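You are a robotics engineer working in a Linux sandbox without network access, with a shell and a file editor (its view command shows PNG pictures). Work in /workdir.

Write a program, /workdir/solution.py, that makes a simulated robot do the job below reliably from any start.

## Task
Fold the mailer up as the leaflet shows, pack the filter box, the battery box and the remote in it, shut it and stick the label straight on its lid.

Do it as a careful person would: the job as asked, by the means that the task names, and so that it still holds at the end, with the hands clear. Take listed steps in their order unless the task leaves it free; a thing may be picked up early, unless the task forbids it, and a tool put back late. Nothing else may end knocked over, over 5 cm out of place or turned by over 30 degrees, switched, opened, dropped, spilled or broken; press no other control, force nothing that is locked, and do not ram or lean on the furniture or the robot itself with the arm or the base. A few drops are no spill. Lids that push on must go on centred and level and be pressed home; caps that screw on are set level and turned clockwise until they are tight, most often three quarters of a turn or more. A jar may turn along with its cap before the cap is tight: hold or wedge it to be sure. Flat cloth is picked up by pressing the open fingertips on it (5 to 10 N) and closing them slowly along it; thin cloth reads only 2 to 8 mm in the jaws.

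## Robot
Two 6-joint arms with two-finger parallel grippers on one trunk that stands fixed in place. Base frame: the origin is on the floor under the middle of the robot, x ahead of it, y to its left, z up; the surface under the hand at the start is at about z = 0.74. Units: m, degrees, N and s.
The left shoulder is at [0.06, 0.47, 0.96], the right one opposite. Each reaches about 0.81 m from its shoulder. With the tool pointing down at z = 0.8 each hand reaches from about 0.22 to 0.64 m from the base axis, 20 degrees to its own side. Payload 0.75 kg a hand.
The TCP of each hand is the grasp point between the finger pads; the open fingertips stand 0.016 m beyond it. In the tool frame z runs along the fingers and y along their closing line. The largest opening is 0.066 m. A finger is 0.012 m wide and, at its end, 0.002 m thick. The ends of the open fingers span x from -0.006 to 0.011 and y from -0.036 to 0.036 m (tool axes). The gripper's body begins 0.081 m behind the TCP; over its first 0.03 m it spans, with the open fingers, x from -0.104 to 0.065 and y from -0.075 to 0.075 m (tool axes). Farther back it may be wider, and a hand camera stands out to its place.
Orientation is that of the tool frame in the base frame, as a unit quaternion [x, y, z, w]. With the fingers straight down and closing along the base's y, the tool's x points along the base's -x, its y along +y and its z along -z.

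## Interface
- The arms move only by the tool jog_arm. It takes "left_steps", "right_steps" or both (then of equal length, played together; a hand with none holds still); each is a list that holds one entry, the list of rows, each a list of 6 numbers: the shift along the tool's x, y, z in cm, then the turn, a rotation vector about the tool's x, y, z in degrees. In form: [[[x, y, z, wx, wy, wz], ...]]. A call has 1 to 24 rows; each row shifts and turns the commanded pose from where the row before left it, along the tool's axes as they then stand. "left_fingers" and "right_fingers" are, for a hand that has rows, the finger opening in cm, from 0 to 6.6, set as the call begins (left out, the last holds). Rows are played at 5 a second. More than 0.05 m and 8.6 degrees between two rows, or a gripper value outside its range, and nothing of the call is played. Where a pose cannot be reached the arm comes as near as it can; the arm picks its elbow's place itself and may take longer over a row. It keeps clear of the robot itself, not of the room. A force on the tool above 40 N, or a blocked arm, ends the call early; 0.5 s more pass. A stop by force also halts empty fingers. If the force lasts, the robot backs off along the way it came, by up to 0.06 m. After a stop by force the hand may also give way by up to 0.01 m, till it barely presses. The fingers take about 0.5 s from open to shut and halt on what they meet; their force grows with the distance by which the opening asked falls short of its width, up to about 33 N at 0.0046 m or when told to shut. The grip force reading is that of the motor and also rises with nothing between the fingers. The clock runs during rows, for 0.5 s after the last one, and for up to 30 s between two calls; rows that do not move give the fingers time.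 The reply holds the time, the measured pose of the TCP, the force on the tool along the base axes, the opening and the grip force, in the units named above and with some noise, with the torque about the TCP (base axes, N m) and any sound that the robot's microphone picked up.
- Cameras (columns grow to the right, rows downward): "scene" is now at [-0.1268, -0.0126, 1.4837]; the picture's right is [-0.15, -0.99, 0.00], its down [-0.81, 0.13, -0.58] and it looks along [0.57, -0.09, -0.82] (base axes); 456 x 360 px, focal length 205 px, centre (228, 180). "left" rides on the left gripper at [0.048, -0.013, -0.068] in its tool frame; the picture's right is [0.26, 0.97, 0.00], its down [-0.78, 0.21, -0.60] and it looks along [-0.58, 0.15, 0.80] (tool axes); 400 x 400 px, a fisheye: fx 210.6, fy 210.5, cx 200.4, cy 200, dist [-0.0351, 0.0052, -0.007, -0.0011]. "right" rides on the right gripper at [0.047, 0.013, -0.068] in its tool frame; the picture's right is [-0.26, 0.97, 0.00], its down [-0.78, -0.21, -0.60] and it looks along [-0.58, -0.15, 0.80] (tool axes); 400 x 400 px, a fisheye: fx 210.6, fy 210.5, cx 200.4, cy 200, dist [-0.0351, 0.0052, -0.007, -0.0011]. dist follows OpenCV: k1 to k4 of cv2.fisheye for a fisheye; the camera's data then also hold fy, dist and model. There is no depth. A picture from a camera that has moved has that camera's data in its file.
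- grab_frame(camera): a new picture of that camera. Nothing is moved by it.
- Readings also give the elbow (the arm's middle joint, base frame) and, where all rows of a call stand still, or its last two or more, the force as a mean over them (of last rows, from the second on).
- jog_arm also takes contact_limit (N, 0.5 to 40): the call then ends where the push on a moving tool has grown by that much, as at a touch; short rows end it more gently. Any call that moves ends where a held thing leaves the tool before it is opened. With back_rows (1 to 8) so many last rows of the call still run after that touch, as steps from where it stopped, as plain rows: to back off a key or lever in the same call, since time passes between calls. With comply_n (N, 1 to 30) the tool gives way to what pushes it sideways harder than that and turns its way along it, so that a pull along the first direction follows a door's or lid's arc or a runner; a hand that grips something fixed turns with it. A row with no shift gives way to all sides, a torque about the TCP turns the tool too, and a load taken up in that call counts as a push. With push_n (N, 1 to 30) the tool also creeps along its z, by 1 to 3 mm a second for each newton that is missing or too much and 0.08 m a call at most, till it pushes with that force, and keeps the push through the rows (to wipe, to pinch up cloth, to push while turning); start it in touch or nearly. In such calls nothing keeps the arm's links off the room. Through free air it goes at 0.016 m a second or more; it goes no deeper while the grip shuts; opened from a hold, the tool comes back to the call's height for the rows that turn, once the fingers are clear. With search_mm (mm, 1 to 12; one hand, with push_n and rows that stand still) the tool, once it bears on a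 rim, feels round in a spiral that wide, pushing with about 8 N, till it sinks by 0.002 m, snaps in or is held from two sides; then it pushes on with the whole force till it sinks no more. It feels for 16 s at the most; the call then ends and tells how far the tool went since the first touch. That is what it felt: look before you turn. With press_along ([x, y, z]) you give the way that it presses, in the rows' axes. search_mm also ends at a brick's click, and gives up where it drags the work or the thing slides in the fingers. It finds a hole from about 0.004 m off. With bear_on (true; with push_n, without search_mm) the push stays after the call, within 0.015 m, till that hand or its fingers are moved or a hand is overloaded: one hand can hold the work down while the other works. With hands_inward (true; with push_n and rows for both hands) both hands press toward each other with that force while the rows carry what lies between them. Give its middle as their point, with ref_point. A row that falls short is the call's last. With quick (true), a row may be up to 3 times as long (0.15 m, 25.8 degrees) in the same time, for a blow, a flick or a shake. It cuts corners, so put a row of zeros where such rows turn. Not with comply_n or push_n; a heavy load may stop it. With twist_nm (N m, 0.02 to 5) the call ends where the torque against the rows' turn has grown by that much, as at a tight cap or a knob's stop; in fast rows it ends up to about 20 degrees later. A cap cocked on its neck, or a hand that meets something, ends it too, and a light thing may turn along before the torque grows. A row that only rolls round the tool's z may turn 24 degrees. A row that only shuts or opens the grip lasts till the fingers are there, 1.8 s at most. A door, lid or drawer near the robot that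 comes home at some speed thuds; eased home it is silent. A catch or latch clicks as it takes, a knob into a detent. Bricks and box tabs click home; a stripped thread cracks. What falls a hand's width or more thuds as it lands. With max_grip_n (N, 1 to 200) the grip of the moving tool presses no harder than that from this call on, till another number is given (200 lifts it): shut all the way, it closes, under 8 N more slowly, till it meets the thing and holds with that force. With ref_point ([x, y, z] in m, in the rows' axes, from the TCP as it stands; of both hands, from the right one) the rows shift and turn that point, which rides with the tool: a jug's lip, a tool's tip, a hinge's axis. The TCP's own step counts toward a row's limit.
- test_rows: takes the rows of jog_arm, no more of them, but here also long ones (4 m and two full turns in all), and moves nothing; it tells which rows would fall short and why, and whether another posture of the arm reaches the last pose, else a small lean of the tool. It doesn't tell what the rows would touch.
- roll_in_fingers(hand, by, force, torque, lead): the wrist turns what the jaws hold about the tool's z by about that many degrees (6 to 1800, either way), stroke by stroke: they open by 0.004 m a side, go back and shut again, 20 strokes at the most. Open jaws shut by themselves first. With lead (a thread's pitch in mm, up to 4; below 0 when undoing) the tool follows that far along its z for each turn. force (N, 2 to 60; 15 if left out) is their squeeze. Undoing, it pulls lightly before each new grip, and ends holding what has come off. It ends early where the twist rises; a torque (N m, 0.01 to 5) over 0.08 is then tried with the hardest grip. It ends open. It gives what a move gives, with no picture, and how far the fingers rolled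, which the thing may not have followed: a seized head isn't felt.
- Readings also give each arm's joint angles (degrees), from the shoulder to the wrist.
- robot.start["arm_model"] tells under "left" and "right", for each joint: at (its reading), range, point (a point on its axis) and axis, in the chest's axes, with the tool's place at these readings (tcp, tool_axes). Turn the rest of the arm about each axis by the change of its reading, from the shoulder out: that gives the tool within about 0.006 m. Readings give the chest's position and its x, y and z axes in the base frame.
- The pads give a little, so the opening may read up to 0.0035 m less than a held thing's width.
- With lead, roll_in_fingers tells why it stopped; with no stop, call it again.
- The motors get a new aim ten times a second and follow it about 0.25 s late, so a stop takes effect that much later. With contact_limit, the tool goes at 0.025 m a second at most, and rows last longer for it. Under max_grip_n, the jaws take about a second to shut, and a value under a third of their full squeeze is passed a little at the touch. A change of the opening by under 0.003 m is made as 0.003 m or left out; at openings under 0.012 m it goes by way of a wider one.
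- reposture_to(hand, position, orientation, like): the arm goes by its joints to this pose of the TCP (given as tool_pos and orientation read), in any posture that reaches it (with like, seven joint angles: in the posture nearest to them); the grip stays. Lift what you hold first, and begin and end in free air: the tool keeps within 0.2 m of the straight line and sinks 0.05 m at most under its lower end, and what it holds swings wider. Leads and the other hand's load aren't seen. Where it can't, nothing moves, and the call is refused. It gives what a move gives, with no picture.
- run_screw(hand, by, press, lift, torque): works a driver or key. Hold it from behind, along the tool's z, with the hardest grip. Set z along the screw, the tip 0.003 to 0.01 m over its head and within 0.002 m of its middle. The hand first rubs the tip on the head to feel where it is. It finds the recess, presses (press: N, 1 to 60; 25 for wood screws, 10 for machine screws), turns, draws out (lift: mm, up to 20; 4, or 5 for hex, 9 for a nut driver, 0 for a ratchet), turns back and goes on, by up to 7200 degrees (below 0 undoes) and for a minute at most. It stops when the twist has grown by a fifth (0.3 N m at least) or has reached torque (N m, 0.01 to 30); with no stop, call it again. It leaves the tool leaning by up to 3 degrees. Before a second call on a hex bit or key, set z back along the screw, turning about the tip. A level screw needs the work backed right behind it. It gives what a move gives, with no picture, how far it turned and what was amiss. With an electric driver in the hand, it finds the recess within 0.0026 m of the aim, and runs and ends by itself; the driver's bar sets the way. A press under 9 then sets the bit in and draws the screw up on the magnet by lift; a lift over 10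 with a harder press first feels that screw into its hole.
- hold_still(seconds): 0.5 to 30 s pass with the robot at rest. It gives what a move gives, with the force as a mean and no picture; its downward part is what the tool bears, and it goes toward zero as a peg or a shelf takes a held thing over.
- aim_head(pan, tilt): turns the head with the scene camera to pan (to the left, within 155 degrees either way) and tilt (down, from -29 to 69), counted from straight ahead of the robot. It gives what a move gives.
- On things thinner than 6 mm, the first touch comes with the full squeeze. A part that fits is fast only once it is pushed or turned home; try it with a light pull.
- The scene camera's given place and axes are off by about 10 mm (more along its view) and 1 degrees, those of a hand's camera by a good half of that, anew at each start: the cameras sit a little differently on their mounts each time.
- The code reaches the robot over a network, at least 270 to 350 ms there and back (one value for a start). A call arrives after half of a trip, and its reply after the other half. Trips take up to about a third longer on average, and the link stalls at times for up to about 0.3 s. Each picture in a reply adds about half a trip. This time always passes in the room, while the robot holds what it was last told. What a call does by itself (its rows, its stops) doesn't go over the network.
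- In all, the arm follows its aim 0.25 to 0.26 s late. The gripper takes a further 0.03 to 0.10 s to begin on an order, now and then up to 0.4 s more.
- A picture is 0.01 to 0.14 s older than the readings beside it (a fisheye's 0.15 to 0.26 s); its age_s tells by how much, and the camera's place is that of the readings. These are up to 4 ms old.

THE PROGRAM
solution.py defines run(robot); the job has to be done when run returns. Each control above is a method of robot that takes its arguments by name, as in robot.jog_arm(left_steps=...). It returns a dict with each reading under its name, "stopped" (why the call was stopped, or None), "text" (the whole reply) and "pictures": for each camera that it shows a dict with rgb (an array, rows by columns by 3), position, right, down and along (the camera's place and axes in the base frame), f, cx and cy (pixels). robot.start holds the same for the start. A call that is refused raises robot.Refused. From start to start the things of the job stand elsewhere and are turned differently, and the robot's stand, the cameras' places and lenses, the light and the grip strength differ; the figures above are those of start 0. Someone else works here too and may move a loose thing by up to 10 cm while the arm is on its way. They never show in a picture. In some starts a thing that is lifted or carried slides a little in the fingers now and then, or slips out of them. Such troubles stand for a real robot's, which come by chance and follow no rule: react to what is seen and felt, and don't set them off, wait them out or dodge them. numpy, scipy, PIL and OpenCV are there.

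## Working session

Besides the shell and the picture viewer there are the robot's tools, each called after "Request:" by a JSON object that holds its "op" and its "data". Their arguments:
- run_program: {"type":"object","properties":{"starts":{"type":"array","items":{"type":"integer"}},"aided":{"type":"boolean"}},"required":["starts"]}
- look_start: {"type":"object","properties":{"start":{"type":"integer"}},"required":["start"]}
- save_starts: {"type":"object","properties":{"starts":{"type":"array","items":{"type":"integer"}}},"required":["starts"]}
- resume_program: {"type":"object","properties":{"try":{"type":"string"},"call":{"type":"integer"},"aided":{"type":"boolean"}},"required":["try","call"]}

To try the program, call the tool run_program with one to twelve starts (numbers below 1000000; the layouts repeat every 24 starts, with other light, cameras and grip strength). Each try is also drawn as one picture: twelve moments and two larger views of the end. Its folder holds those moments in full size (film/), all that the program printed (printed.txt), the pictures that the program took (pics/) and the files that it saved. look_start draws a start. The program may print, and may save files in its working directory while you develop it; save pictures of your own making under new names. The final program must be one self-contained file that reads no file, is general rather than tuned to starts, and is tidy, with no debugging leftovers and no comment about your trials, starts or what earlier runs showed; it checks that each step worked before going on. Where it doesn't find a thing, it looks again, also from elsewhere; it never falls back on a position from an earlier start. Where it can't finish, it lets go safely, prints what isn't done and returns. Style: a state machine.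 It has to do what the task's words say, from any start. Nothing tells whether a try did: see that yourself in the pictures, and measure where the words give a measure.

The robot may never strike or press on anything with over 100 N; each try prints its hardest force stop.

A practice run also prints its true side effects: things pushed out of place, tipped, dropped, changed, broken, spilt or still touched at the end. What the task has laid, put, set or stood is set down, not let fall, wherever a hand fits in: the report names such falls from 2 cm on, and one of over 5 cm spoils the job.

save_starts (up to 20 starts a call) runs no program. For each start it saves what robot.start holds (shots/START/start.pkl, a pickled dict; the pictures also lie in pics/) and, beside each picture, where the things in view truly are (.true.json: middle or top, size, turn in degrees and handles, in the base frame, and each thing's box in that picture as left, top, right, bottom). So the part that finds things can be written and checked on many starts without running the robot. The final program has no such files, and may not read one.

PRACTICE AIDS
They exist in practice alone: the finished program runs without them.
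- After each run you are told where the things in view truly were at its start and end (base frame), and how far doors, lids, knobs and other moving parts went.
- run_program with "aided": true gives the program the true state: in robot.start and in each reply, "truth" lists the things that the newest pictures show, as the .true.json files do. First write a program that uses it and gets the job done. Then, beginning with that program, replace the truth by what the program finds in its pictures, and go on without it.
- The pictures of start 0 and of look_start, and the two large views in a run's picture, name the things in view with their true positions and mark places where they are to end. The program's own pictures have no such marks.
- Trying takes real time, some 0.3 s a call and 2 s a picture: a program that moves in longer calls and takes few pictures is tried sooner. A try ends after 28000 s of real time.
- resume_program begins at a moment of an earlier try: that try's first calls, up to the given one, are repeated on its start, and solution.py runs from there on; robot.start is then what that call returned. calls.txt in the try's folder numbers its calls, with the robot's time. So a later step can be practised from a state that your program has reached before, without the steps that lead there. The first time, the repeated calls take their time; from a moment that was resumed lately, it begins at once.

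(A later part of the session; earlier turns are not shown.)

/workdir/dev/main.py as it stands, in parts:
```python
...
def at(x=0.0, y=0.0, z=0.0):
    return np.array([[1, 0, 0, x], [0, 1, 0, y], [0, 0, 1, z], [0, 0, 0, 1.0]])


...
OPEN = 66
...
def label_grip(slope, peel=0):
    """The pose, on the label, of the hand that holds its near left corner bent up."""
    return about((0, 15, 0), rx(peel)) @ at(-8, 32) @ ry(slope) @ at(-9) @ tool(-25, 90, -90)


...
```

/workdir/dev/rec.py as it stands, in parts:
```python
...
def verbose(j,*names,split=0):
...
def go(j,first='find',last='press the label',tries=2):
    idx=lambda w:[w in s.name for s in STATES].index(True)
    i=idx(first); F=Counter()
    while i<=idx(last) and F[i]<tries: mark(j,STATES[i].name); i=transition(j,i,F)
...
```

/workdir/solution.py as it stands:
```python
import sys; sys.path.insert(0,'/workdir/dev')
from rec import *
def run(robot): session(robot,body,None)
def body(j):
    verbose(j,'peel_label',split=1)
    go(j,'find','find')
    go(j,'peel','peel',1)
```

```bash
cd /workdir; dev/ed <<'E'
sub("label_grip(60) @ at(y=-gap / 2)","label_grip(70 - 10 * gap / OPEN) @ at(y=-gap / 2)")
E
dev/mr <<'E'
verbose(j,'peel_label')
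go(j,tries=3)
E
python dev/dry2.py '[3,11,16]'
```

```text
fold_front_wall:1355/press:1171 l-table 3 rail @3 [3, 11, 16]
fold_tuck:1576/sweep:1228/approach:1119 r-elbow -1  @3 [3, 11, 16]
fold_tuck:1576/sweep:1228/approach:1122 r-elbow -2  @3 [3, 11, 16]
square_blank:1305 r-feeder 4 rail @11 [11]
square_blank:1307 r-feeder 4 rail @11 [11]
fold_back_wall:1392 l-turned -4 [  28.   51.   78. -120.  -65.  168.] @11 [11]
fold_back_wall:1393/pinch:1166/fingers:386 l-turned -4 [  28.   51.   78. -120.  -65.  168.] @11 [11]
peel_label:1636 r-feeder 5 f+ @11 [11]
```

Request:
{"op": "run_program", "data": {"starts": [3,4,5,7,9,11,15,16,19,20,22,23], "aided": true}}

```text
start 3: the program ran to its end; ended at 1666 s after 756 calls; force stops 0; side effects: none; picture: runs/074_start3/film.png
truly, at the start (base frame, m): mailer middle [0.324, -0.023, 0.741], turned -57.0 degrees; filter box middle [0.379, 0.301, 0.756], turned -97.0 degrees; mailer inside top [0.327, -0.02, 0.743], turned -57.0 degrees; battery box middle [0.459, 0.291, 0.756], turned -91.0 degrees; remote middle [0.303, 0.312, 0.756], turned -104.0 degrees; label middle [0.335, -0.422, 0.815], turned -92.0 degrees; mailer right outer wall middle [0.39, -0.123, 0.741], turned to -0.0 degrees (shut 90.0, open 0.0); mailer right front ear middle [0.315, -0.157, 0.741], turned to -0.0 degrees (shut 90.0, open 0.0); mailer right wall top middle [0.409, -0.152, 0.741], turned to -0.0 degrees (shut 90.0, open 0.0); mailer front wall middle [0.255, -0.068, 0.741], turned to 0.0 degrees (shut 90.0, open 0.0); mailer right back ear middle [0.451, -0.067, 0.741], turned to 0.0 degrees (shut 90.0, open 0.0); mailer right inner wall middle [0.428, -0.18, 0.741], turned to -0.0 degrees (shut 90.0,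 open 0.0); mailer back wall middle [0.394, 0.023, 0.741], turned to -0.0 degrees (shut 90.0, open 0.0); order board middle [0.374, 0.302, 0.744], turned -98.0 degrees; mailer left lid wing middle [0.406, 0.151, 0.741], turned to 0.0 degrees (shut 90.0, open 0.0); mailer left back ear middle [0.333, 0.112, 0.741], turned to 0.0 degrees (shut 90.0, open 0.0)
truly, at the end (base frame, m): label middle [0.383, -0.012, 0.804], turned -78.0 degrees; mailer right wall top middle [0.4, -0.084, 0.805], turned to 81.3 degrees (shut 90.0, open 0.0); mailer left wall top middle [0.362, 0.082, 0.804], turned to 91.2 degrees (shut 90.0, open 0.0); order board middle [0.374, 0.302, 0.744], turned -98.0 degrees; mailer right outer wall middle [0.401, -0.087, 0.773], turned to 89.6 degrees (shut 90.0, open 0.0); mailer right inner wall middle [0.399, -0.08, 0.775], turned to 98.0 degrees (shut 90.0, open 0.0); mailer left outer wall middle [0.361, 0.086, 0.773], turned to 89.6 degrees (shut 90.0, open 0.0); mailer left inner wall middle [0.363, 0.079, 0.774], turned to 88.2 degrees (shut 90.0, open 0.0); label feeder middle [0.383, -0.423, 0.777], turned -92.0 degrees; mailer lid middle [0.381, -0.001, 0.802], turned to 91.5 degrees (shut 90.0, open 0.0); mailer back wall middle [0.431, 0.011, 0.773], turned to 91.1 degrees (shut 90.0, open 0.0); mailer front wall middle [0.33, -0.012, 0.773], turned to 89.2 degrees (shut 90.0, open 0.0); mailer leaflet middle [0.768, -0.083, 0.873], turned -82.0 degrees
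truly, parts that move: mailer right outer wall turns from 90 (shut) to 0 (open) degrees: -0 at the start, -0 to 89.7 on the way, 89.6 at the end; mailer right front ear turns from 90 (shut) to 0 (open) degrees: -0 at the start, -14.8 to 172 on the way, 89.5 at the end; mailer right wall top turns from 90 (shut) to 0 (open) degrees: -0 at the start, -0.2 to 98.2 on the way, 81.3 at the end; mailer front wall turns from 90 (shut) to 0 (open) degrees: 0 at the start, 0 to 142 on the way, 89.2 at the end; mailer right back ear turns from 90 (shut) to 0 (open) degrees: 0 at the start, -1.2 to 172 on the way, 89.5 at the end; mailer right inner wall turns from 90 (shut) to 0 (open) degrees: -0 at the start, -0.2 to 100.3 on the way, 98 at the end; mailer back wall turns from 90 (shut) to 0 (open) degrees: -0 at the start, -0 to 139.2 on the way, 91.1 at the end; mailer left lid wing turns from 90 (shut) to 0 (open) degrees: 0 at the start, 0 to 158.7 on the way, 92 at the end

start 4: the program ran to its end; ended at 394 s after 169 calls; force stops 4, the hardest at 55 N; side effects: none; picture: runs/074_start4/film.png
truly, at the start (base frame, m): mailer middle [0.355, -0.018, 0.741], turned -63.0 degrees; filter box middle [0.461, 0.347, 0.756], turned 139.0 degrees; mailer inside top [0.359, -0.016, 0.743], turned -63.0 degrees; battery box middle [0.408, 0.286, 0.756], turned 146.0 degrees; remote middle [0.512, 0.404, 0.756], turned 133.0 degrees; label middle [0.3, -0.369, 0.815], turned -98.0 degrees; order board middle [0.465, 0.35, 0.744], turned 139.0 degrees; mailer front wall middle [0.281, -0.056, 0.741], turned to 0.0 degrees (shut 90.0, open 0.0); mailer back wall middle [0.429, 0.019, 0.741], turned to -0.0 degrees (shut 90.0, open 0.0); mailer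 right outer wall middle [0.409, -0.125, 0.741], turned to -0.0 degrees (shut 90.0, open 0.0); mailer right front ear middle [0.331, -0.151, 0.741], turned to -0.0 degrees (shut 90.0, open 0.0); mailer right back ear middle [0.476, -0.077, 0.741], turned to 0.0 degrees (shut 90.0, open 0.0); mailer left outer wall middle [0.301, 0.089, 0.741], turned to -0.0 degrees (shut 90.0, open 0.0); mailer left front ear middle [0.234, 0.041, 0.741], turned to -0.0 degrees (shut 90.0, open 0.0); mailer right wall top middle [0.425, -0.156, 0.741], turned to -0.0 degrees (shut 90.0, open 0.0); mailer left back ear middle [0.379, 0.114, 0.741], turned to 0.0 degrees (shut 90.0, open 0.0)
truly, at the end (base frame, m): mailer middle [0.431, -0.113, 0.742], turned -98.0 degrees; filter box middle [0.461, 0.347, 0.756], turned 139.0 degrees; mailer inside top [0.435, -0.114, 0.743], turned -98.0 degrees; battery box middle [0.408, 0.286, 0.756], turned 146.0 degrees; remote middle [0.512, 0.404, 0.756], turned 133.0 degrees; label middle [0.299, -0.371, 0.815], turned -98.0 degrees; mailer right inner wall middle [0.406, -0.294, 0.772], turned to 3.9 degrees (shut 90.0, open 0.0); label feeder middle [0.347, -0.377, 0.777], turned -98.0 degrees; mailer left inner wall middle [0.457, 0.074, 0.742], turned to 0.9 degrees (shut 90.0, open 0.0); mailer right wall top middle [0.41, -0.265, 0.756], turned to 12.3 degrees (shut 90.0, open 0.0); mailer left wall top middle [0.453, 0.04, 0.742], turned to 0.8 degrees (shut 90.0, open 0.0); mailer left outer wall middle [0.448, 0.006, 0.742], turned to -0.0 degrees (shut 90.0, open 0.0); mailer left front ear middle [0.367, 0.004, 0.751], turned to 0.7 degrees (shut 90.0, open 0.0); mailer right outer wall middle [0.414, -0.231, 0.748], turned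 to 12.3 degrees (shut 90.0, open 0.0); mailer right back ear middle [0.497, -0.231, 0.742], turned to 0.1 degrees (shut 90.0, open 0.0); mailer left back ear middle [0.527, -0.018, 0.742], turned to 1.3 degrees (shut 90.0, open 0.0)
truly, parts that move: mailer front wall turns from 90 (shut) to 0 (open) degrees: 0 at the start, 0 to 47.6 on the way, 18.8 at the end; mailer back wall turns from 90 (shut) to 0 (open) degrees: -0 at the start, -0.3 to 0.6 on the way, -0 at the end; mailer right outer wall turns from 90 (shut) to 0 (open) degrees: -0 at the start, -0 to 28.9 on the way, 12.3 at the end; mailer right front ear turns from 90 (shut) to 0 (open) degrees: -0 at the start, -0 to -0 on the way, 0 at the end; mailer right back ear turns from 90 (shut) to 0 (open) degrees: 0 at the start, 0 to 0.1 on the way, 0.1 at the end; mailer left outer wall turns from 90 (shut) to 0 (open) degrees: -0 at the start, -0 to 2.4 on the way, -0 at the end; mailer left front ear turns from 90 (shut) to 0 (open) degrees: -0 at the start, -0 to 0.8 on the way, 0.7 at the end; mailer right wall top turns from 90 (shut) to 0 (open) degrees: -0 at the start, -0 to 25.6 on the way, 12.3 at the end

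start 5: the program ran to its end; ended at 379 s after 150 calls; force stops 4, the hardest at 50 N; side effects: none; picture: runs/074_start5/film.png
truly, at the start (base frame, m): mailer middle [0.349, -0.001, 0.742], turned -90.0 degrees; filter box middle [0.467, 0.324, 0.756], turned -74.0 degrees; mailer inside top [0.353, -0.001, 0.743], turned -90.0 degrees; battery box middle [0.544, 0.345, 0.757], turned -68.0 degrees; remote middle [0.393, 0.303, 0.757], turned -81.0 degrees; label middle [0.306, -0.354, 0.815], turned -90.0 degrees; mailer right outer wall middle [0.348, -0.121, 0.742], turned to -0.0 degrees (shut 90.0, open 0.0); mailer back wall middle [0.432, -0.001, 0.741], turned to 0.0 degrees (shut 90.0, open 0.0); mailer right back ear middle [0.43, -0.109, 0.741], turned to 0.0 degrees (shut 90.0, open 0.0); mailer front wall middle [0.266, 0.0, 0.742], turned to -0.0 degrees (shut 90.0, open 0.0); mailer right front ear middle [0.267, -0.108, 0.742], turned to -0.0 degrees (shut 90.0, open 0.0); mailer right wall top middle [0.348, -0.156, 0.742], turned to -0.0 degrees (shut 90.0, open 0.0); mailer right inner wall middle [0.348, -0.19, 0.742], turned to -0.0 degrees (shut 90.0, open 0.0); mailer left inner wall middle [0.349, 0.188, 0.741], turned to -0.0 degrees (shut 90.0, open 0.0); mailer left wall top middle [0.349, 0.154, 0.742], turned to -0.0 degrees (shut 90.0, open 0.0); mailer lid middle [0.513, -0.002, 0.741], turned to -0.0 degrees (shut 90.0, open 0.0)
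truly, at the end (base frame, m): mailer middle [0.39, -0.132, 0.782], turned -77.0 degrees; filter box middle [0.473, 0.318, 0.756], turned -71.0 degrees; mailer inside top [0.394, -0.131, 0.783], turned -77.0 degrees; battery box middle [0.549, 0.344, 0.756], turned -64.0 degrees; remote middle [0.4, 0.294, 0.756], turned -77.0 degrees; label middle [0.306, -0.354, 0.815], turned -90.0 degrees; mailer right inner wall middle [0.43, -0.313, 0.815], turned to -10.1 degrees (shut 90.0, open 0.0); mailer right wall top middle [0.423, -0.28, 0.815], turned to -5.4 degrees (shut 90.0, open 0.0); mailer right outer wall middle [0.415, -0.247, 0.807], turned to 2.8 degrees (shut 90.0, open 0.0); label feeder middle [0.354, -0.354, 0.777], turned -90.0 degrees; mailer right front ear middle [0.334, -0.25, 0.816], turned to 0.0 degrees (shut 90.0, open 0.0); mailer right back ear middle [0.492, -0.219, 0.797], turned to 0.0 degrees (shut 90.0, open 0.0); mailer left inner wall middle [0.349, 0.049, 0.749], turned to 1.3 degrees (shut 90.0, open 0.0); mailer left wall top middle [0.357, 0.016, 0.753], turned to 1.3 degrees (shut 90.0, open 0.0); mailer left back ear middle [0.446, -0.013, 0.754], turned to 1.0 degrees (shut 90.0, open 0.0); mailer left outer wall middle [0.364, -0.017, 0.759], turned to 1.8 degrees (shut 90.0, open 0.0)
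truly, parts that move: mailer right outer wall turns from 90 (shut) to 0 (open) degrees: -0 at the start, -0 to 2.9 on the way, 2.8 at the end; mailer back wall turns from 90 (shut) to 0 (open) degrees: 0 at the start, -0.8 to 0.3 on the way, -0.8 at the end; mailer right back ear turns from 90 (shut) to 0 (open) degrees: 0 at the start, 0 to 0 on the way, 0 at the end; mailer front wall turns from 90 (shut) to 0 (open) degrees: -0 at the start, -0 to 16.8 on the way, 14 at the end; mailer right front ear turns from 90 (shut) to 0 (open) degrees: -0 at the start, -0 to -0 on the way, 0 at the end; mailer right wall top turns from 90 (shut) to 0 (open) degrees: -0 at the start, -9.6 to 0.1 on the way, -5.4 at the end; mailer right inner wall turns from 90 (shut) to 0 (open) degrees: -0 at the start, -11 to -0 on the way, -10.1 at the end; mailer left inner wall turns from 90 (shut) to 0 (open) degrees: -0 at the start, -4.4 to 1.3 on the way, 1.3 at the end

start 7: the program ran to its end; ended at 1427 s after 649 calls; force stops 1, the hardest at 40 N; side effects: none; picture: runs/074_start7/film.png
truly, at the start (base frame, m): mailer middle [0.32, -0.005, 0.741], turned -62.0 degrees; filter box middle [0.412, 0.323, 0.756], turned -81.0 degrees; mailer inside top [0.324, -0.003, 0.743], turned -62.0 degrees; battery box middle [0.491, 0.335, 0.756], turned -74.0 degrees; remote middle [0.336, 0.311, 0.756], turned -87.0 degrees; label middle [0.373, -0.392, 0.815], turned -91.0 degrees; mailer right outer wall middle [0.376, -0.111, 0.741], turned to -0.0 degrees (shut 90.0, open 0.0); mailer back wall middle [0.394, 0.034, 0.741], turned to -0.0 degrees (shut 90.0, open 0.0); mailer front wall middle [0.247, -0.043, 0.741], turned to 0.0 degrees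 (shut 90.0, open 0.0); mailer right back ear middle [0.443, -0.062, 0.741], turned to 0.0 degrees (shut 90.0, open 0.0); mailer right front ear middle [0.298, -0.138, 0.741], turned to -0.0 degrees (shut 90.0, open 0.0); mailer right wall top middle [0.393, -0.142, 0.741], turned to -0.0 degrees (shut 90.0, open 0.0); mailer left lid wing middle [0.419, 0.161, 0.741], turned to 0.0 degrees (shut 90.0, open 0.0); mailer left back ear middle [0.342, 0.129, 0.741], turned to 0.0 degrees (shut 90.0, open 0.0); mailer right inner wall middle [0.408, -0.172, 0.741], turned to -0.0 degrees (shut 90.0, open 0.0); mailer left outer wall middle [0.264, 0.102, 0.741], turned to -0.0 degrees (shut 90.0, open 0.0)
truly, at the end (base frame, m): label middle [0.368, -0.018, 0.804], turned -77.0 degrees; mailer right wall top middle [0.385, -0.085, 0.805], turned to 80.1 degrees (shut 90.0, open 0.0); mailer left wall top middle [0.346, 0.081, 0.804], turned to 94.7 degrees (shut 90.0, open 0.0); mailer right outer wall middle [0.385, -0.088, 0.773], turned to 89.6 degrees (shut 90.0, open 0.0); mailer right inner wall middle [0.384, -0.082, 0.775], turned to 99.1 degrees (shut 90.0, open 0.0); order board middle [0.408, 0.324, 0.744], turned -82.0 degrees; mailer left outer wall middle [0.345, 0.084, 0.773], turned to 89.6 degrees (shut 90.0, open 0.0); mailer left inner wall middle [0.347, 0.077, 0.773], turned to 84.6 degrees (shut 90.0, open 0.0); label feeder middle [0.423, -0.391, 0.777], turned -92.0 degrees; mailer lid middle [0.365, -0.002, 0.802], turned to 91.5 degrees (shut 90.0, open 0.0); mailer back wall middle [0.415, 0.009, 0.773], turned to 91.1 degrees (shut 90.0, open 0.0); mailer front wall middle [0.315, -0.014, 0.773], turned to 89.2 degrees (shut 90.0, open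 0.0); mailer leaflet middle [0.771, -0.109, 0.873], turned -84.0 degrees
truly, parts that move: mailer right outer wall turns from 90 (shut) to 0 (open) degrees: -0 at the start, -0 to 90.7 on the way, 89.6 at the end; mailer back wall turns from 90 (shut) to 0 (open) degrees: -0 at the start, -0 to 138.9 on the way, 91.1 at the end; mailer front wall turns from 90 (shut) to 0 (open) degrees: 0 at the start, 0 to 142.4 on the way, 89.2 at the end; mailer right back ear turns from 90 (shut) to 0 (open) degrees: 0 at the start, -1.3 to 172 on the way, 89.7 at the end; mailer right front ear turns from 90 (shut) to 0 (open) degrees: -0 at the start, -15.9 to 172 on the way, 89.7 at the end; mailer right wall top turns from 90 (shut) to 0 (open) degrees: -0 at the start, -0 to 99 on the way, 80.1 at the end; mailer left lid wing turns from 90 (shut) to 0 (open) degrees: 0 at the start, 0 to 160.7 on the way, 94 at the end; mailer left back ear turns from 90 (shut) to 0 (open) degrees: 0 at the start, -24.3 to 172 on the way, 89.8 at the end

start 9: the program ran to its end; ended at 1541 s after 738 calls; force stops 0; side effects: none; picture: runs/074_start9/film.png
truly, at the start (base frame, m): mailer middle [0.297, -0.018, 0.741], turned -125.0 degrees; filter box middle [0.359, 0.268, 0.756], turned 88.0 degrees; mailer inside top [0.301, -0.02, 0.743], turned -125.0 degrees; battery box middle [0.279, 0.272, 0.756], turned 94.0 degrees; remote middle [0.436, 0.264, 0.756], turned 81.0 degrees; label middle [0.328, -0.378, 0.815], turned -72.0 degrees; order board middle [0.364, 0.268, 0.744], turned 87.0 degrees; mailer left inner wall middle [0.406, 0.137, 0.741], turned to -0.0 degrees (shut 90.0, open 0.0); mailer left wall top middle [0.386, 0.109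, 0.741], turned to -0.0 degrees (shut 90.0, open 0.0); mailer left front ear middle [0.292, 0.117, 0.741], turned to -0.0 degrees (shut 90.0, open 0.0); mailer left outer wall middle [0.366, 0.08, 0.741], turned to -0.0 degrees (shut 90.0, open 0.0); mailer right outer wall middle [0.229, -0.116, 0.741], turned to -0.0 degrees (shut 90.0, open 0.0); mailer back wall middle [0.366, -0.066, 0.741], turned to -0.0 degrees (shut 90.0, open 0.0); mailer right back ear middle [0.303, -0.153, 0.741], turned to 0.0 degrees (shut 90.0, open 0.0); mailer right wall top middle [0.209, -0.145, 0.741], turned to -0.0 degrees (shut 90.0, open 0.0); mailer front wall middle [0.23, 0.029, 0.741], turned to 0.0 degrees (shut 90.0, open 0.0)
truly, at the end (base frame, m): label middle [0.368, -0.006, 0.804], turned -76.0 degrees; mailer right wall top middle [0.387, -0.073, 0.805], turned to 80.5 degrees (shut 90.0, open 0.0); order board middle [0.365, 0.267, 0.744], turned 87.0 degrees; mailer left wall top middle [0.347, 0.093, 0.804], turned to 94.7 degrees (shut 90.0, open 0.0); mailer right outer wall middle [0.388, -0.076, 0.773], turned to 89.6 degrees (shut 90.0, open 0.0); label feeder middle [0.374, -0.362, 0.777], turned -72.0 degrees; mailer right inner wall middle [0.386, -0.069, 0.775], turned to 98.8 degrees (shut 90.0, open 0.0); mailer left outer wall middle [0.346, 0.096, 0.773], turned to 89.6 degrees (shut 90.0, open 0.0); mailer left lid wing middle [0.351, 0.085, 0.779], turned to 90.7 degrees (shut 90.0, open 0.0); mailer left inner wall middle [0.348, 0.089, 0.773], turned to 84.6 degrees (shut 90.0, open 0.0); mailer lid middle [0.367, 0.01, 0.802], turned to 91.5 degrees (shut 90.0, open 0.0); mailer back wall middle [0.416, 0.022, 0.773], turned to 91.1 degrees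 (shut 90.0, open 0.0); mailer front wall middle [0.317, -0.002, 0.773], turned to 89.2 degrees (shut 90.0, open 0.0); mailer leaflet middle [0.758, -0.081, 0.873], turned -90.0 degrees
truly, parts that move: mailer left inner wall turns from 90 (shut) to 0 (open) degrees: -0 at the start, -0 to 107.5 on the way, 84.6 at the end; mailer left wall top turns from 90 (shut) to 0 (open) degrees: -0 at the start, -0 to 94.9 on the way, 94.7 at the end; mailer left front ear turns from 90 (shut) to 0 (open) degrees: -0 at the start, -27.3 to 172 on the way, 89.5 at the end; mailer left outer wall turns from 90 (shut) to 0 (open) degrees: -0 at the start, -0 to 90.7 on the way, 89.6 at the end; mailer right outer wall turns from 90 (shut) to 0 (open) degrees: -0 at the start, -0 to 90.7 on the way, 89.6 at the end; mailer back wall turns from 90 (shut) to 0 (open) degrees: -0 at the start, -0 to 139.5 on the way, 91.1 at the end; mailer right back ear turns from 90 (shut) to 0 (open) degrees: 0 at the start, -1.3 to 172 on the way, 89.6 at the end; mailer right wall top turns from 90 (shut) to 0 (open) degrees: -0 at the start, -0 to 98.8 on the way, 80.5 at the end

start 11: the program ran to its end; ended at 1442 s after 666 calls; force stops 0; side effects: none; picture: runs/074_start11/film.png
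truly, at the start (base frame, m): mailer middle [0.331, -0.056, 0.741], turned -89.0 degrees; filter box middle [0.424, 0.338, 0.756], turned 163.0 degrees; mailer inside top [0.335, -0.056, 0.743], turned -89.0 degrees; battery box middle [0.401, 0.262, 0.756], turned 170.0 degrees; remote middle [0.447, 0.412, 0.756], turned 157.0 degrees; label middle [0.311, -0.388, 0.815], turned -56.0 degrees; mailer back wall middle [0.414, -0.054, 0.741], turned to -0.0 degrees (shut 90.0, open 0.0); mailer front wall middle [0.248, -0.058, 0.741], turned to 0.0 degrees (shut 90.0, open 0.0); mailer left outer wall middle [0.328, 0.064, 0.741], turned to -0.0 degrees (shut 90.0, open 0.0); mailer left back ear middle [0.41, 0.053, 0.741], turned to 0.0 degrees (shut 90.0, open 0.0); mailer right outer wall middle [0.334, -0.176, 0.741], turned to -0.0 degrees (shut 90.0, open 0.0); mailer right back ear middle [0.415, -0.162, 0.741], turned to 0.0 degrees (shut 90.0, open 0.0); mailer left front ear middle [0.247, 0.05, 0.741], turned to -0.0 degrees (shut 90.0, open 0.0); mailer lid middle [0.495, -0.052, 0.741], turned to -0.0 degrees (shut 90.0, open 0.0); mailer left wall top middle [0.328, 0.099, 0.741], turned to -0.0 degrees (shut 90.0, open 0.0); mailer right front ear middle [0.252, -0.165, 0.741], turned to -0.0 degrees (shut 90.0, open 0.0)
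truly, at the end (base frame, m): label middle [0.379, -0.009, 0.804], turned -75.0 degrees; mailer right wall top middle [0.395, -0.08, 0.805], turned to 80.2 degrees (shut 90.0, open 0.0); mailer left wall top middle [0.358, 0.087, 0.805], turned to 90.0 degrees (shut 90.0, open 0.0); mailer right outer wall middle [0.396, -0.083, 0.773], turned to 89.6 degrees (shut 90.0, open 0.0); mailer right inner wall middle [0.394, -0.076, 0.775], turned to 99.0 degrees (shut 90.0, open 0.0); label feeder middle [0.352, -0.358, 0.777], turned -58.0 degrees; order board middle [0.428, 0.341, 0.744], turned 162.0 degrees; mailer left outer wall middle [0.358, 0.09, 0.773], turned to 89.6 degrees (shut 90.0, open 0.0); mailer left inner wall middle [0.359, 0.083, 0.774], turned to 89.4 degrees (shut 90.0, open 0.0); mailer lid middle [0.377, 0.004, 0.802], turned to 91.5 degrees (shut 90.0, open 0.0); mailer back wall middle [0.426, 0.014, 0.773], turned to 91.1 degrees (shut 90.0, open 0.0); mailer front wall middle [0.326, -0.008, 0.773], turned to 89.2 degrees (shut 90.0, open 0.0); mailer leaflet middle [0.755, 0.075, 0.873], turned -89.0 degrees
truly, parts that move: mailer back wall turns from 90 (shut) to 0 (open) degrees: -0 at the start, -0 to 140.2 on the way, 91.1 at the end; mailer front wall turns from 90 (shut) to 0 (open) degrees: 0 at the start, 0 to 140.5 on the way, 89.2 at the end; mailer left outer wall turns from 90 (shut) to 0 (open) degrees: -0 at the start, -0 to 90.7 on the way, 89.6 at the end; mailer left back ear turns from 90 (shut) to 0 (open) degrees: 0 at the start, -23.9 to 172 on the way, 89.5 at the end; mailer right outer wall turns from 90 (shut) to 0 (open) degrees: -0 at the start, -0 to 90.7 on the way, 89.6 at the end; mailer right back ear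 turns from 90 (shut) to 0 (open) degrees: 0 at the start, -1.3 to 172 on the way, 89.6 at the end; mailer left front ear turns from 90 (shut) to 0 (open) degrees: -0 at the start, -28.5 to 172 on the way, 89.4 at the end; mailer lid turns from 90 (shut) to 0 (open) degrees: -0 at the start, -2.3 to 91.5 on the way, 91.5 at the end

start 15: the program ran to its end; ended at 1444 s after 652 calls; force stops 0; side effects: none; picture: runs/074_start15/film.png
truly, at the start (base frame, m): mailer middle [0.343, 0.038, 0.741], turned -122.0 degrees; filter box middle [0.383, 0.348, 0.756], turned -79.0 degrees; mailer inside top [0.347, 0.036, 0.743], turned -122.0 degrees; battery box middle [0.461, 0.363, 0.756], turned -72.0 degrees; remote middle [0.307, 0.333, 0.756], turned -85.0 degrees; label middle [0.318, -0.374, 0.815], turned -81.0 degrees; mailer right back ear middle [0.355, -0.097, 0.741], turned to 0.0 degrees (shut 90.0, open 0.0); mailer right outer wall middle [0.279, -0.063, 0.741], turned to -0.0 degrees (shut 90.0, open 0.0); mailer back wall middle [0.414, -0.007, 0.741], turned to -0.0 degrees (shut 90.0, open 0.0); mailer right wall top middle [0.26, -0.093, 0.741], turned to -0.0 degrees (shut 90.0, open 0.0); mailer right lid wing middle [0.428, -0.135, 0.741], turned to 0.0 degrees (shut 90.0, open 0.0); mailer right inner wall middle [0.242, -0.121, 0.741], turned to -0.0 degrees (shut 90.0, open 0.0); mailer right front ear middle [0.217, -0.009, 0.741], turned to -0.0 degrees (shut 90.0, open 0.0); mailer lid middle [0.482, -0.05, 0.741], turned to -0.0 degrees (shut 90.0, open 0.0); mailer front wall middle [0.273, 0.082, 0.741], turned to 0.0 degrees (shut 90.0, open 0.0); order board middle [0.378, 0.347, 0.744], turned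 -79.0 degrees
truly, at the end (base frame, m): label middle [0.359, -0.009, 0.804], turned -76.0 degrees; mailer right wall top middle [0.38, -0.078, 0.805], turned to 82.0 degrees (shut 90.0, open 0.0); mailer left wall top middle [0.341, 0.087, 0.804], turned to 92.4 degrees (shut 90.0, open 0.0); mailer right outer wall middle [0.381, -0.082, 0.773], turned to 89.6 degrees (shut 90.0, open 0.0); mailer right inner wall middle [0.379, -0.075, 0.775], turned to 97.3 degrees (shut 90.0, open 0.0); label feeder middle [0.366, -0.366, 0.777], turned -81.0 degrees; mailer left outer wall middle [0.34, 0.091, 0.773], turned to 89.6 degrees (shut 90.0, open 0.0); order board middle [0.378, 0.347, 0.744], turned -79.0 degrees; mailer left inner wall middle [0.342, 0.084, 0.774], turned to 87.0 degrees (shut 90.0, open 0.0); mailer lid middle [0.361, 0.005, 0.802], turned to 91.5 degrees (shut 90.0, open 0.0); mailer back wall middle [0.41, 0.016, 0.773], turned to 91.1 degrees (shut 90.0, open 0.0); mailer front wall middle [0.31, -0.007, 0.773], turned to 89.2 degrees (shut 90.0, open 0.0); mailer leaflet middle [0.765, 0.048, 0.873], turned -91.0 degrees
truly, parts that move: mailer right back ear turns from 90 (shut) to 0 (open) degrees: 0 at the start, -1.2 to 172 on the way, 89.5 at the end; mailer right outer wall turns from 90 (shut) to 0 (open) degrees: -0 at the start, -0 to 90.7 on the way, 89.6 at the end; mailer back wall turns from 90 (shut) to 0 (open) degrees: -0 at the start, -0 to 138 on the way, 91.1 at the end; mailer right wall top turns from 90 (shut) to 0 (open) degrees: -0 at the start, -0 to 99 on the way, 82 at the end; mailer right lid wing turns from 90 (shut) to 0 (open) degrees: 0 at the start, 0 to 172 on the way, 102.9 at the end; mailer right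 inner wall turns from 90 (shut) to 0 (open) degrees: -0 at the start, -0 to 99.3 on the way, 97.3 at the end; mailer right front ear turns from 90 (shut) to 0 (open) degrees: -0 at the start, -10.1 to 172 on the way, 89.5 at the end; mailer lid turns from 90 (shut) to 0 (open) degrees: -0 at the start, -0.7 to 91.5 on the way, 91.5 at the end

start 16: the program ran to its end; ended at 1118 s after 537 calls; force stops 0; side effects: none; picture: runs/074_start16/film.png
truly, at the start (base frame, m): mailer middle [0.329, 0.024, 0.741], turned -93.0 degrees; filter box middle [0.383, 0.342, 0.756], turned -105.0 degrees; mailer inside top [0.333, 0.024, 0.743], turned -93.0 degrees; battery box middle [0.46, 0.321, 0.756], turned -98.0 degrees; remote middle [0.309, 0.361, 0.756], turned -111.0 degrees; label middle [0.335, -0.388, 0.815], turned -80.0 degrees; order board middle [0.378, 0.343, 0.744], turned -105.0 degrees; mailer left inner wall middle [0.34, 0.212, 0.741], turned to -0.0 degrees (shut 90.0, open 0.0); mailer left wall top middle [0.338, 0.178, 0.741], turned to -0.0 degrees (shut 90.0, open 0.0); mailer right front ear middle [0.241, -0.079, 0.741], turned to -0.0 degrees (shut 90.0, open 0.0); mailer front wall middle [0.247, 0.029, 0.741], turned to 0.0 degrees (shut 90.0, open 0.0); mailer right outer wall middle [0.322, -0.096, 0.741], turned to -0.0 degrees (shut 90.0, open 0.0); mailer left outer wall middle [0.336, 0.144, 0.741], turned to -0.0 degrees (shut 90.0, open 0.0); mailer right wall top middle [0.32, -0.131, 0.741], turned to -0.0 degrees (shut 90.0, open 0.0); mailer left back ear middle [0.417, 0.126, 0.741], turned to 0.0 degrees (shut 90.0, open 0.0); mailer right back ear middle [0.404, -0.088, 0.741], turned to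 0.0 degrees (shut 90.0, open 0.0)
truly, at the end (base frame, m): mailer middle [0.356, 0.054, 0.741], turned -91.0 degrees; filter box middle [0.353, 0.017, 0.751], turned 177.0 degrees; mailer inside top [0.36, 0.054, 0.743], turned -91.0 degrees; battery box middle [0.385, 0.079, 0.751], turned 89.0 degrees; remote middle [0.311, 0.36, 0.756], turned -111.0 degrees; label middle [0.335, -0.388, 0.815], turned -80.0 degrees; mailer right lid wing middle [0.406, -0.047, 0.854], turned to 1.2 degrees (shut 90.0, open 0.0); mailer left lid wing middle [0.409, 0.153, 0.854], turned to 0.5 degrees (shut 90.0, open 0.0); mailer left wall top middle [0.358, 0.139, 0.805], turned to 79.9 degrees (shut 90.0, open 0.0); mailer right wall top middle [0.355, -0.031, 0.805], turned to 80.3 degrees (shut 90.0, open 0.0); order board middle [0.381, 0.342, 0.744], turned -105.0 degrees; mailer left outer wall middle [0.358, 0.142, 0.773], turned to 89.6 degrees (shut 90.0, open 0.0); mailer right outer wall middle [0.355, -0.035, 0.773], turned to 89.6 degrees (shut 90.0, open 0.0); mailer left inner wall middle [0.358, 0.135, 0.775], turned to 99.4 degrees (shut 90.0, open 0.0); mailer right inner wall middle [0.355, -0.028, 0.775], turned to 98.9 degrees (shut 90.0, open 0.0); mailer tuck flap middle [0.408, 0.053, 0.932], turned to -0.1 degrees (shut 90.0, open 0.0)
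truly, parts that move: mailer left inner wall turns from 90 (shut) to 0 (open) degrees: -0 at the start, -0 to 110.1 on the way, 99.4 at the end; mailer left wall top turns from 90 (shut) to 0 (open) degrees: -0 at the start, -0 to 92.2 on the way, 79.9 at the end; mailer right front ear turns from 90 (shut) to 0 (open) degrees: -0 at the start, -12.8 to 172 on the way, 89.5 at the end; mailer front wall turns from 90 (shut) to 0 (open) degrees: 0 at the start, 0 to 141.1 on the way, 90.3 at the end; mailer right outer wall turns from 90 (shut) to 0 (open) degrees: -0 at the start, -0 to 90.7 on the way, 89.6 at the end; mailer left outer wall turns from 90 (shut) to 0 (open) degrees: -0 at the start, -0 to 90.7 on the way, 89.6 at the end; mailer right wall top turns from 90 (shut) to 0 (open) degrees: -0 at the start, -0.1 to 99 on the way, 80.3 at the end; mailer left back ear turns from 90 (shut) to 0 (open) degrees: 0 at the start, -23 to 172 on the way, 89.5 at the end

start 19: the program ran to its end; ended at 1394 s after 648 calls; force stops 0; side effects: none; picture: runs/074_start19/film.png
truly, at the start (base frame, m): mailer middle [0.39, -0.066, 0.741], turned -125.0 degrees; filter box middle [0.42, 0.343, 0.756], turned -68.0 degrees; mailer inside top [0.393, -0.069, 0.743], turned -125.0 degrees; battery box middle [0.494, 0.372, 0.756], turned -61.0 degrees; remote middle [0.348, 0.314, 0.756], turned -74.0 degrees; label middle [0.388, -0.356, 0.815], turned -96.0 degrees; order board middle [0.415, 0.341, 0.744], turned -68.0 degrees; mailer right outer wall middle [0.321, -0.164, 0.741], turned to -0.0 degrees (shut 90.0, open 0.0); mailer right front ear middle [0.261, -0.107, 0.741], turned to -0.0 degrees (shut 90.0, open 0.0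); mailer right wall top middle [0.3, -0.193, 0.741], turned to -0.0 degrees (shut 90.0, open 0.0); mailer front wall middle [0.323, -0.019, 0.741], turned to 0.0 degrees (shut 90.0, open 0.0); mailer right back ear middle [0.394, -0.201, 0.741], turned to 0.0 degrees (shut 90.0, open 0.0); mailer back wall middle [0.458, -0.115, 0.741], turned to -0.0 degrees (shut 90.0, open 0.0); mailer right inner wall middle [0.281, -0.22, 0.741], turned to -0.0 degrees (shut 90.0, open 0.0); mailer left inner wall middle [0.499, 0.087, 0.741], turned to -0.0 degrees (shut 90.0, open 0.0); mailer right lid wing middle [0.466, -0.243, 0.741], turned to 0.0 degrees (shut 90.0, open 0.0)
truly, at the end (base frame, m): label middle [0.364, -0.004, 0.804], turned -74.0 degrees; mailer right wall top middle [0.386, -0.072, 0.805], turned to 81.9 degrees (shut 90.0, open 0.0); mailer left wall top middle [0.341, 0.092, 0.804], turned to 91.6 degrees (shut 90.0, open 0.0); mailer right outer wall middle [0.387, -0.075, 0.773], turned to 89.6 degrees (shut 90.0, open 0.0); mailer right inner wall middle [0.385, -0.068, 0.775], turned to 97.4 degrees (shut 90.0, open 0.0); label feeder middle [0.436, -0.36, 0.777], turned -96.0 degrees; mailer left outer wall middle [0.34, 0.096, 0.773], turned to 89.6 degrees (shut 90.0, open 0.0); order board middle [0.417, 0.339, 0.744], turned -68.0 degrees; mailer left lid wing middle [0.345, 0.084, 0.779], turned to 91.5 degrees (shut 90.0, open 0.0); mailer left inner wall middle [0.342, 0.089, 0.774], turned to 87.8 degrees (shut 90.0, open 0.0); mailer lid middle [0.364, 0.01, 0.802], turned to 91.5 degrees (shut 90.0, open 0.0); mailer back wall middle [0.413, 0.024, 0.773], turned to 91.1 degrees (shut 90.0, open 0.0); mailer front wall middle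 [0.314, -0.004, 0.773], turned to 89.2 degrees (shut 90.0, open 0.0)
truly, parts that move: mailer right outer wall turns from 90 (shut) to 0 (open) degrees: -0 at the start, -0 to 90.7 on the way, 89.6 at the end; mailer right front ear turns from 90 (shut) to 0 (open) degrees: -0 at the start, -11.9 to 172 on the way, 89.5 at the end; mailer right wall top turns from 90 (shut) to 0 (open) degrees: -0 at the start, -0 to 99 on the way, 81.9 at the end; mailer front wall turns from 90 (shut) to 0 (open) degrees: 0 at the start, 0 to 140.6 on the way, 89.2 at the end; mailer right back ear turns from 90 (shut) to 0 (open) degrees: 0 at the start, -1.2 to 172 on the way, 89.5 at the end; mailer back wall turns from 90 (shut) to 0 (open) degrees: -0 at the start, -0 to 138.7 on the way, 91.1 at the end; mailer right inner wall turns from 90 (shut) to 0 (open) degrees: -0 at the start, -0 to 99 on the way, 97.4 at the end; mailer left inner wall turns from 90 (shut) to 0 (open) degrees: -0 at the start, -0 to 102.3 on the way, 87.8 at the end

start 20: the program ran to its end; ended at 1443 s after 676 calls; force stops 1, the hardest at 40 N; side effects: none; picture: runs/074_start20/film.png
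truly, at the start (base frame, m): mailer middle [0.324, -0.07, 0.741], turned -95.0 degrees; filter box middle [0.398, 0.291, 0.756], turned -77.0 degrees; mailer inside top [0.328, -0.07, 0.743], turned -95.0 degrees; battery box middle [0.477, 0.308, 0.756], turned -71.0 degrees; remote middle [0.323, 0.274, 0.756], turned -84.0 degrees; label middle [0.359, -0.431, 0.815], turned -108.0 degrees; mailer front wall middle [0.241, -0.063, 0.741], turned to 0.0 degrees (shut 90.0, open 0.0); mailer left inner wall middle [0.34, 0.118, 0.741], turned to -0.0 degrees (shut 90.0, open 0.0); mailer right front ear middle [0.233, -0.17, 0.741], turned to -0.0 degrees (shut 90.0, open 0.0); mailer left wall top middle [0.337, 0.084, 0.741], turned to -0.0 degrees (shut 90.0, open 0.0); mailer left front ear middle [0.252, 0.044, 0.741], turned to -0.0 degrees (shut 90.0, open 0.0); mailer right outer wall middle [0.313, -0.19, 0.741], turned to -0.0 degrees (shut 90.0, open 0.0); mailer back wall middle [0.407, -0.077, 0.741], turned to -0.0 degrees (shut 90.0, open 0.0); mailer left outer wall middle [0.334, 0.05, 0.741], turned to -0.0 degrees (shut 90.0, open 0.0); mailer right wall top middle [0.31, -0.224, 0.741], turned to -0.0 degrees (shut 90.0, open 0.0); mailer right back ear middle [0.396, -0.184, 0.741], turned to 0.0 degrees (shut 90.0, open 0.0)
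truly, at the end (base frame, m): label middle [0.367, -0.013, 0.804], turned -75.0 degrees; mailer right wall top middle [0.384, -0.081, 0.805], turned to 80.4 degrees (shut 90.0, open 0.0); mailer left wall top middle [0.343, 0.084, 0.805], turned to 80.2 degrees (shut 90.0, open 0.0); order board middle [0.394, 0.294, 0.744], turned -79.0 degrees; mailer right outer wall middle [0.385, -0.084, 0.773], turned to 89.6 degrees (shut 90.0, open 0.0); mailer right inner wall middle [0.383, -0.078, 0.775], turned to 98.9 degrees (shut 90.0, open 0.0); mailer left outer wall middle [0.342, 0.087, 0.773], turned to 89.6 degrees (shut 90.0, open 0.0); mailer left inner wall middle [0.344, 0.08, 0.775], turned to 99.1 degrees (shut 90.0, open 0.0); mailer lid middle [0.364, 0.001, 0.802], turned to 91.5 degrees (shut 90.0, open 0.0); mailer back wall middle [0.413, 0.014, 0.773], turned to 91.2 degrees (shut 90.0, open 0.0); label feeder middle [0.405, -0.445, 0.777], turned -108.0 degrees; mailer front wall middle [0.313, -0.011, 0.773], turned to 89.2 degrees (shut 90.0, open 0.0); mailer leaflet middle [0.793, -0.074, 0.873], turned -98.0 degrees
truly, parts that move: mailer front wall turns from 90 (shut) to 0 (open) degrees: 0 at the start, 0 to 141.5 on the way, 89.2 at the end; mailer left inner wall turns from 90 (shut) to 0 (open) degrees: -0 at the start, -0 to 109.9 on the way, 99.1 at the end; mailer right front ear turns from 90 (shut) to 0 (open) degrees: -0 at the start, -13.7 to 172 on the way, 89.5 at the end; mailer left wall top turns from 90 (shut) to 0 (open) degrees: -0 at the start, -0 to 93.8 on the way, 80.2 at the end; mailer left front ear turns from 90 (shut) to 0 (open) degrees: -0 at the start, -25.9 to 172 on the way, 89.5 at the end; mailer right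 outer wall turns from 90 (shut) to 0 (open) degrees: -0 at the start, -0 to 90.7 on the way, 89.6 at the end; mailer back wall turns from 90 (shut) to 0 (open) degrees: -0 at the start, -0 to 139.2 on the way, 91.2 at the end; mailer left outer wall turns from 90 (shut) to 0 (open) degrees: -0 at the start, -0 to 90.7 on the way, 89.6 at the end

start 22: the program ran to its end; ended at 1366 s after 638 calls; force stops 0; side effects: none; picture: runs/074_start22/film.png
truly, at the start (base frame, m): mailer middle [0.361, -0.007, 0.741], turned -87.0 degrees; filter box middle [0.445, 0.322, 0.756], turned -89.0 degrees; mailer inside top [0.365, -0.007, 0.743], turned -87.0 degrees; battery box middle [0.525, 0.322, 0.756], turned -83.0 degrees; remote middle [0.368, 0.321, 0.756], turned -96.0 degrees; label middle [0.338, -0.363, 0.815], turned -108.0 degrees; mailer left inner wall middle [0.352, 0.182, 0.741], turned to -0.0 degrees (shut 90.0, open 0.0); order board middle [0.44, 0.322, 0.744], turned -90.0 degrees; mailer left wall top middle [0.354, 0.148, 0.741], turned to -0.0 degrees (shut 90.0, open 0.0); mailer left outer wall middle [0.355, 0.113, 0.741], turned to -0.0 degrees (shut 90.0, open 0.0); mailer left back ear middle [0.437, 0.104, 0.741], turned to 0.0 degrees (shut 90.0, open 0.0); mailer right outer wall middle [0.366, -0.127, 0.741], turned to -0.0 degrees (shut 90.0, open 0.0); mailer right front ear middle [0.284, -0.118, 0.741], turned to -0.0 degrees (shut 90.0, open 0.0); mailer front wall middle [0.278, -0.011, 0.741], turned to 0.0 degrees (shut 90.0, open 0.0); mailer right wall top middle [0.368, -0.162, 0.741], turned to -0.0 degrees (shut 90.0, open 0.0); mailer left front ear middle [0.274, 0.097, 0.741], turned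 to -0.0 degrees (shut 90.0, open 0.0)
truly, at the end (base frame, m): label middle [0.374, -0.012, 0.804], turned -76.0 degrees; mailer right wall top middle [0.394, -0.08, 0.805], turned to 79.9 degrees (shut 90.0, open 0.0); mailer left wall top middle [0.352, 0.085, 0.805], turned to 79.4 degrees (shut 90.0, open 0.0); mailer right outer wall middle [0.395, -0.084, 0.773], turned to 89.7 degrees (shut 90.0, open 0.0); mailer right inner wall middle [0.393, -0.077, 0.775], turned to 99.4 degrees (shut 90.0, open 0.0); order board middle [0.441, 0.323, 0.744], turned -90.0 degrees; mailer left outer wall middle [0.351, 0.088, 0.773], turned to 89.7 degrees (shut 90.0, open 0.0); mailer left inner wall middle [0.353, 0.081, 0.775], turned to 99.8 degrees (shut 90.0, open 0.0); label feeder middle [0.384, -0.377, 0.777], turned -109.0 degrees; mailer lid middle [0.373, 0.002, 0.802], turned to 91.5 degrees (shut 90.0, open 0.0); mailer back wall middle [0.422, 0.015, 0.773], turned to 91.1 degrees (shut 90.0, open 0.0); mailer front wall middle [0.323, -0.011, 0.773], turned to 89.2 degrees (shut 90.0, open 0.0); mailer leaflet middle [0.789, 0.087, 0.873], turned -99.0 degrees
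truly, parts that move: mailer left inner wall turns from 90 (shut) to 0 (open) degrees: -0 at the start, -0 to 110.6 on the way, 99.8 at the end; mailer left wall top turns from 90 (shut) to 0 (open) degrees: -0 at the start, -0 to 90.8 on the way, 79.4 at the end; mailer left outer wall turns from 90 (shut) to 0 (open) degrees: -0 at the start, -0 to 90.7 on the way, 89.7 at the end; mailer left back ear turns from 90 (shut) to 0 (open) degrees: 0 at the start, -24.1 to 172 on the way, 89.7 at the end; mailer right outer wall turns from 90 (shut) to 0 (open) degrees: -0 at the start, -0 to 90.7 on the way, 89.7 at the end; mailer right front ear turns from 90 (shut) to 0 (open) degrees: -0 at the start, -11.2 to 172 on the way, 89.8 at the end; mailer front wall turns from 90 (shut) to 0 (open) degrees: 0 at the start, 0 to 140.4 on the way, 89.2 at the end; mailer right wall top turns from 90 (shut) to 0 (open) degrees: -0 at the start, -0 to 98.9 on the way, 79.9 at the end

start 23: the program ran to its end; ended at 1565 s after 705 calls; force stops 1, the hardest at 40 N; side effects: none; picture: runs/074_start23/film.png
truly, at the start (base frame, m): mailer middle [0.343, -0.048, 0.741], turned -112.0 degrees; filter box middle [0.388, 0.356, 0.756], turned 13.0 degrees; mailer inside top [0.347, -0.049, 0.743], turned -112.0 degrees; battery box middle [0.371, 0.434, 0.756], turned 19.0 degrees; remote middle [0.404, 0.281, 0.756], turned 6.0 degrees; label middle [0.402, -0.36, 0.815], turned -53.0 degrees; mailer right outer wall middle [0.297, -0.159, 0.741], turned to -0.0 degrees (shut 90.0, open 0.0); mailer back wall middle [0.42, -0.08, 0.741], turned to -0.0 degrees (shut 90.0, open 0.0); mailer right back ear middle [0.377, -0.178, 0.741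], turned to 0.0 degrees (shut 90.0, open 0.0); mailer right wall top middle [0.284, -0.191, 0.741], turned to -0.0 degrees (shut 90.0, open 0.0); mailer front wall middle [0.266, -0.016, 0.741], turned to 0.0 degrees (shut 90.0, open 0.0); mailer right front ear middle [0.226, -0.116, 0.741], turned to -0.0 degrees (shut 90.0, open 0.0); mailer right inner wall middle [0.271, -0.222, 0.741], turned to -0.0 degrees (shut 90.0, open 0.0); mailer lid middle [0.495, -0.111, 0.741], turned to -0.0 degrees (shut 90.0, open 0.0); mailer right lid wing middle [0.456, -0.203, 0.741], turned to 0.0 degrees (shut 90.0, open 0.0); order board middle [0.389, 0.351, 0.744], turned 12.0 degrees
truly, at the end (base frame, m): label middle [0.373, 0.01, 0.804], turned -73.0 degrees; mailer right wall top middle [0.392, -0.061, 0.805], turned to 82.5 degrees (shut 90.0, open 0.0); mailer left wall top middle [0.348, 0.104, 0.804], turned to 94.7 degrees (shut 90.0, open 0.0); mailer right outer wall middle [0.393, -0.064, 0.773], turned to 89.6 degrees (shut 90.0, open 0.0); label feeder middle [0.441, -0.33, 0.777], turned -54.0 degrees; mailer right inner wall middle [0.391, -0.057, 0.775], turned to 96.7 degrees (shut 90.0, open 0.0); order board middle [0.39, 0.36, 0.744], turned 11.0 degrees; mailer left outer wall middle [0.347, 0.107, 0.773], turned to 89.6 degrees (shut 90.0, open 0.0); mailer left inner wall middle [0.349, 0.1, 0.773], turned to 84.6 degrees (shut 90.0, open 0.0); mailer lid middle [0.37, 0.021, 0.802], turned to 91.5 degrees (shut 90.0, open 0.0); mailer back wall middle [0.419, 0.035, 0.773], turned to 91.1 degrees (shut 90.0, open 0.0); mailer front wall middle [0.32, 0.008, 0.773], turned to 89.2 degrees (shut 90.0, open 0.0); mailer leaflet middle [0.784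, 0.047, 0.873], turned -79.0 degrees
truly, parts that move: mailer right outer wall turns from 90 (shut) to 0 (open) degrees: -0 at the start, -0 to 90.7 on the way, 89.6 at the end; mailer back wall turns from 90 (shut) to 0 (open) degrees: -0 at the start, -0 to 140.6 on the way, 91.1 at the end; mailer right back ear turns from 90 (shut) to 0 (open) degrees: 0 at the start, -1.2 to 172 on the way, 89.5 at the end; mailer right wall top turns from 90 (shut) to 0 (open) degrees: -0 at the start, -0 to 99 on the way, 82.5 at the end; mailer front wall turns from 90 (shut) to 0 (open) degrees: 0 at the start, 0 to 141.8 on the way, 89.2 at the end; mailer right front ear turns from 90 (shut) to 0 (open) degrees: -0 at the start, -14.3 to 172 on the way, 89.5 at the end; mailer right inner wall turns from 90 (shut) to 0 (open) degrees: -0 at the start, -0 to 99.1 on the way, 96.7 at the end; mailer lid turns from 90 (shut) to 0 (open) degrees: -0 at the start, -0.8 to 91.5 on the way, 91.5 at the end
```

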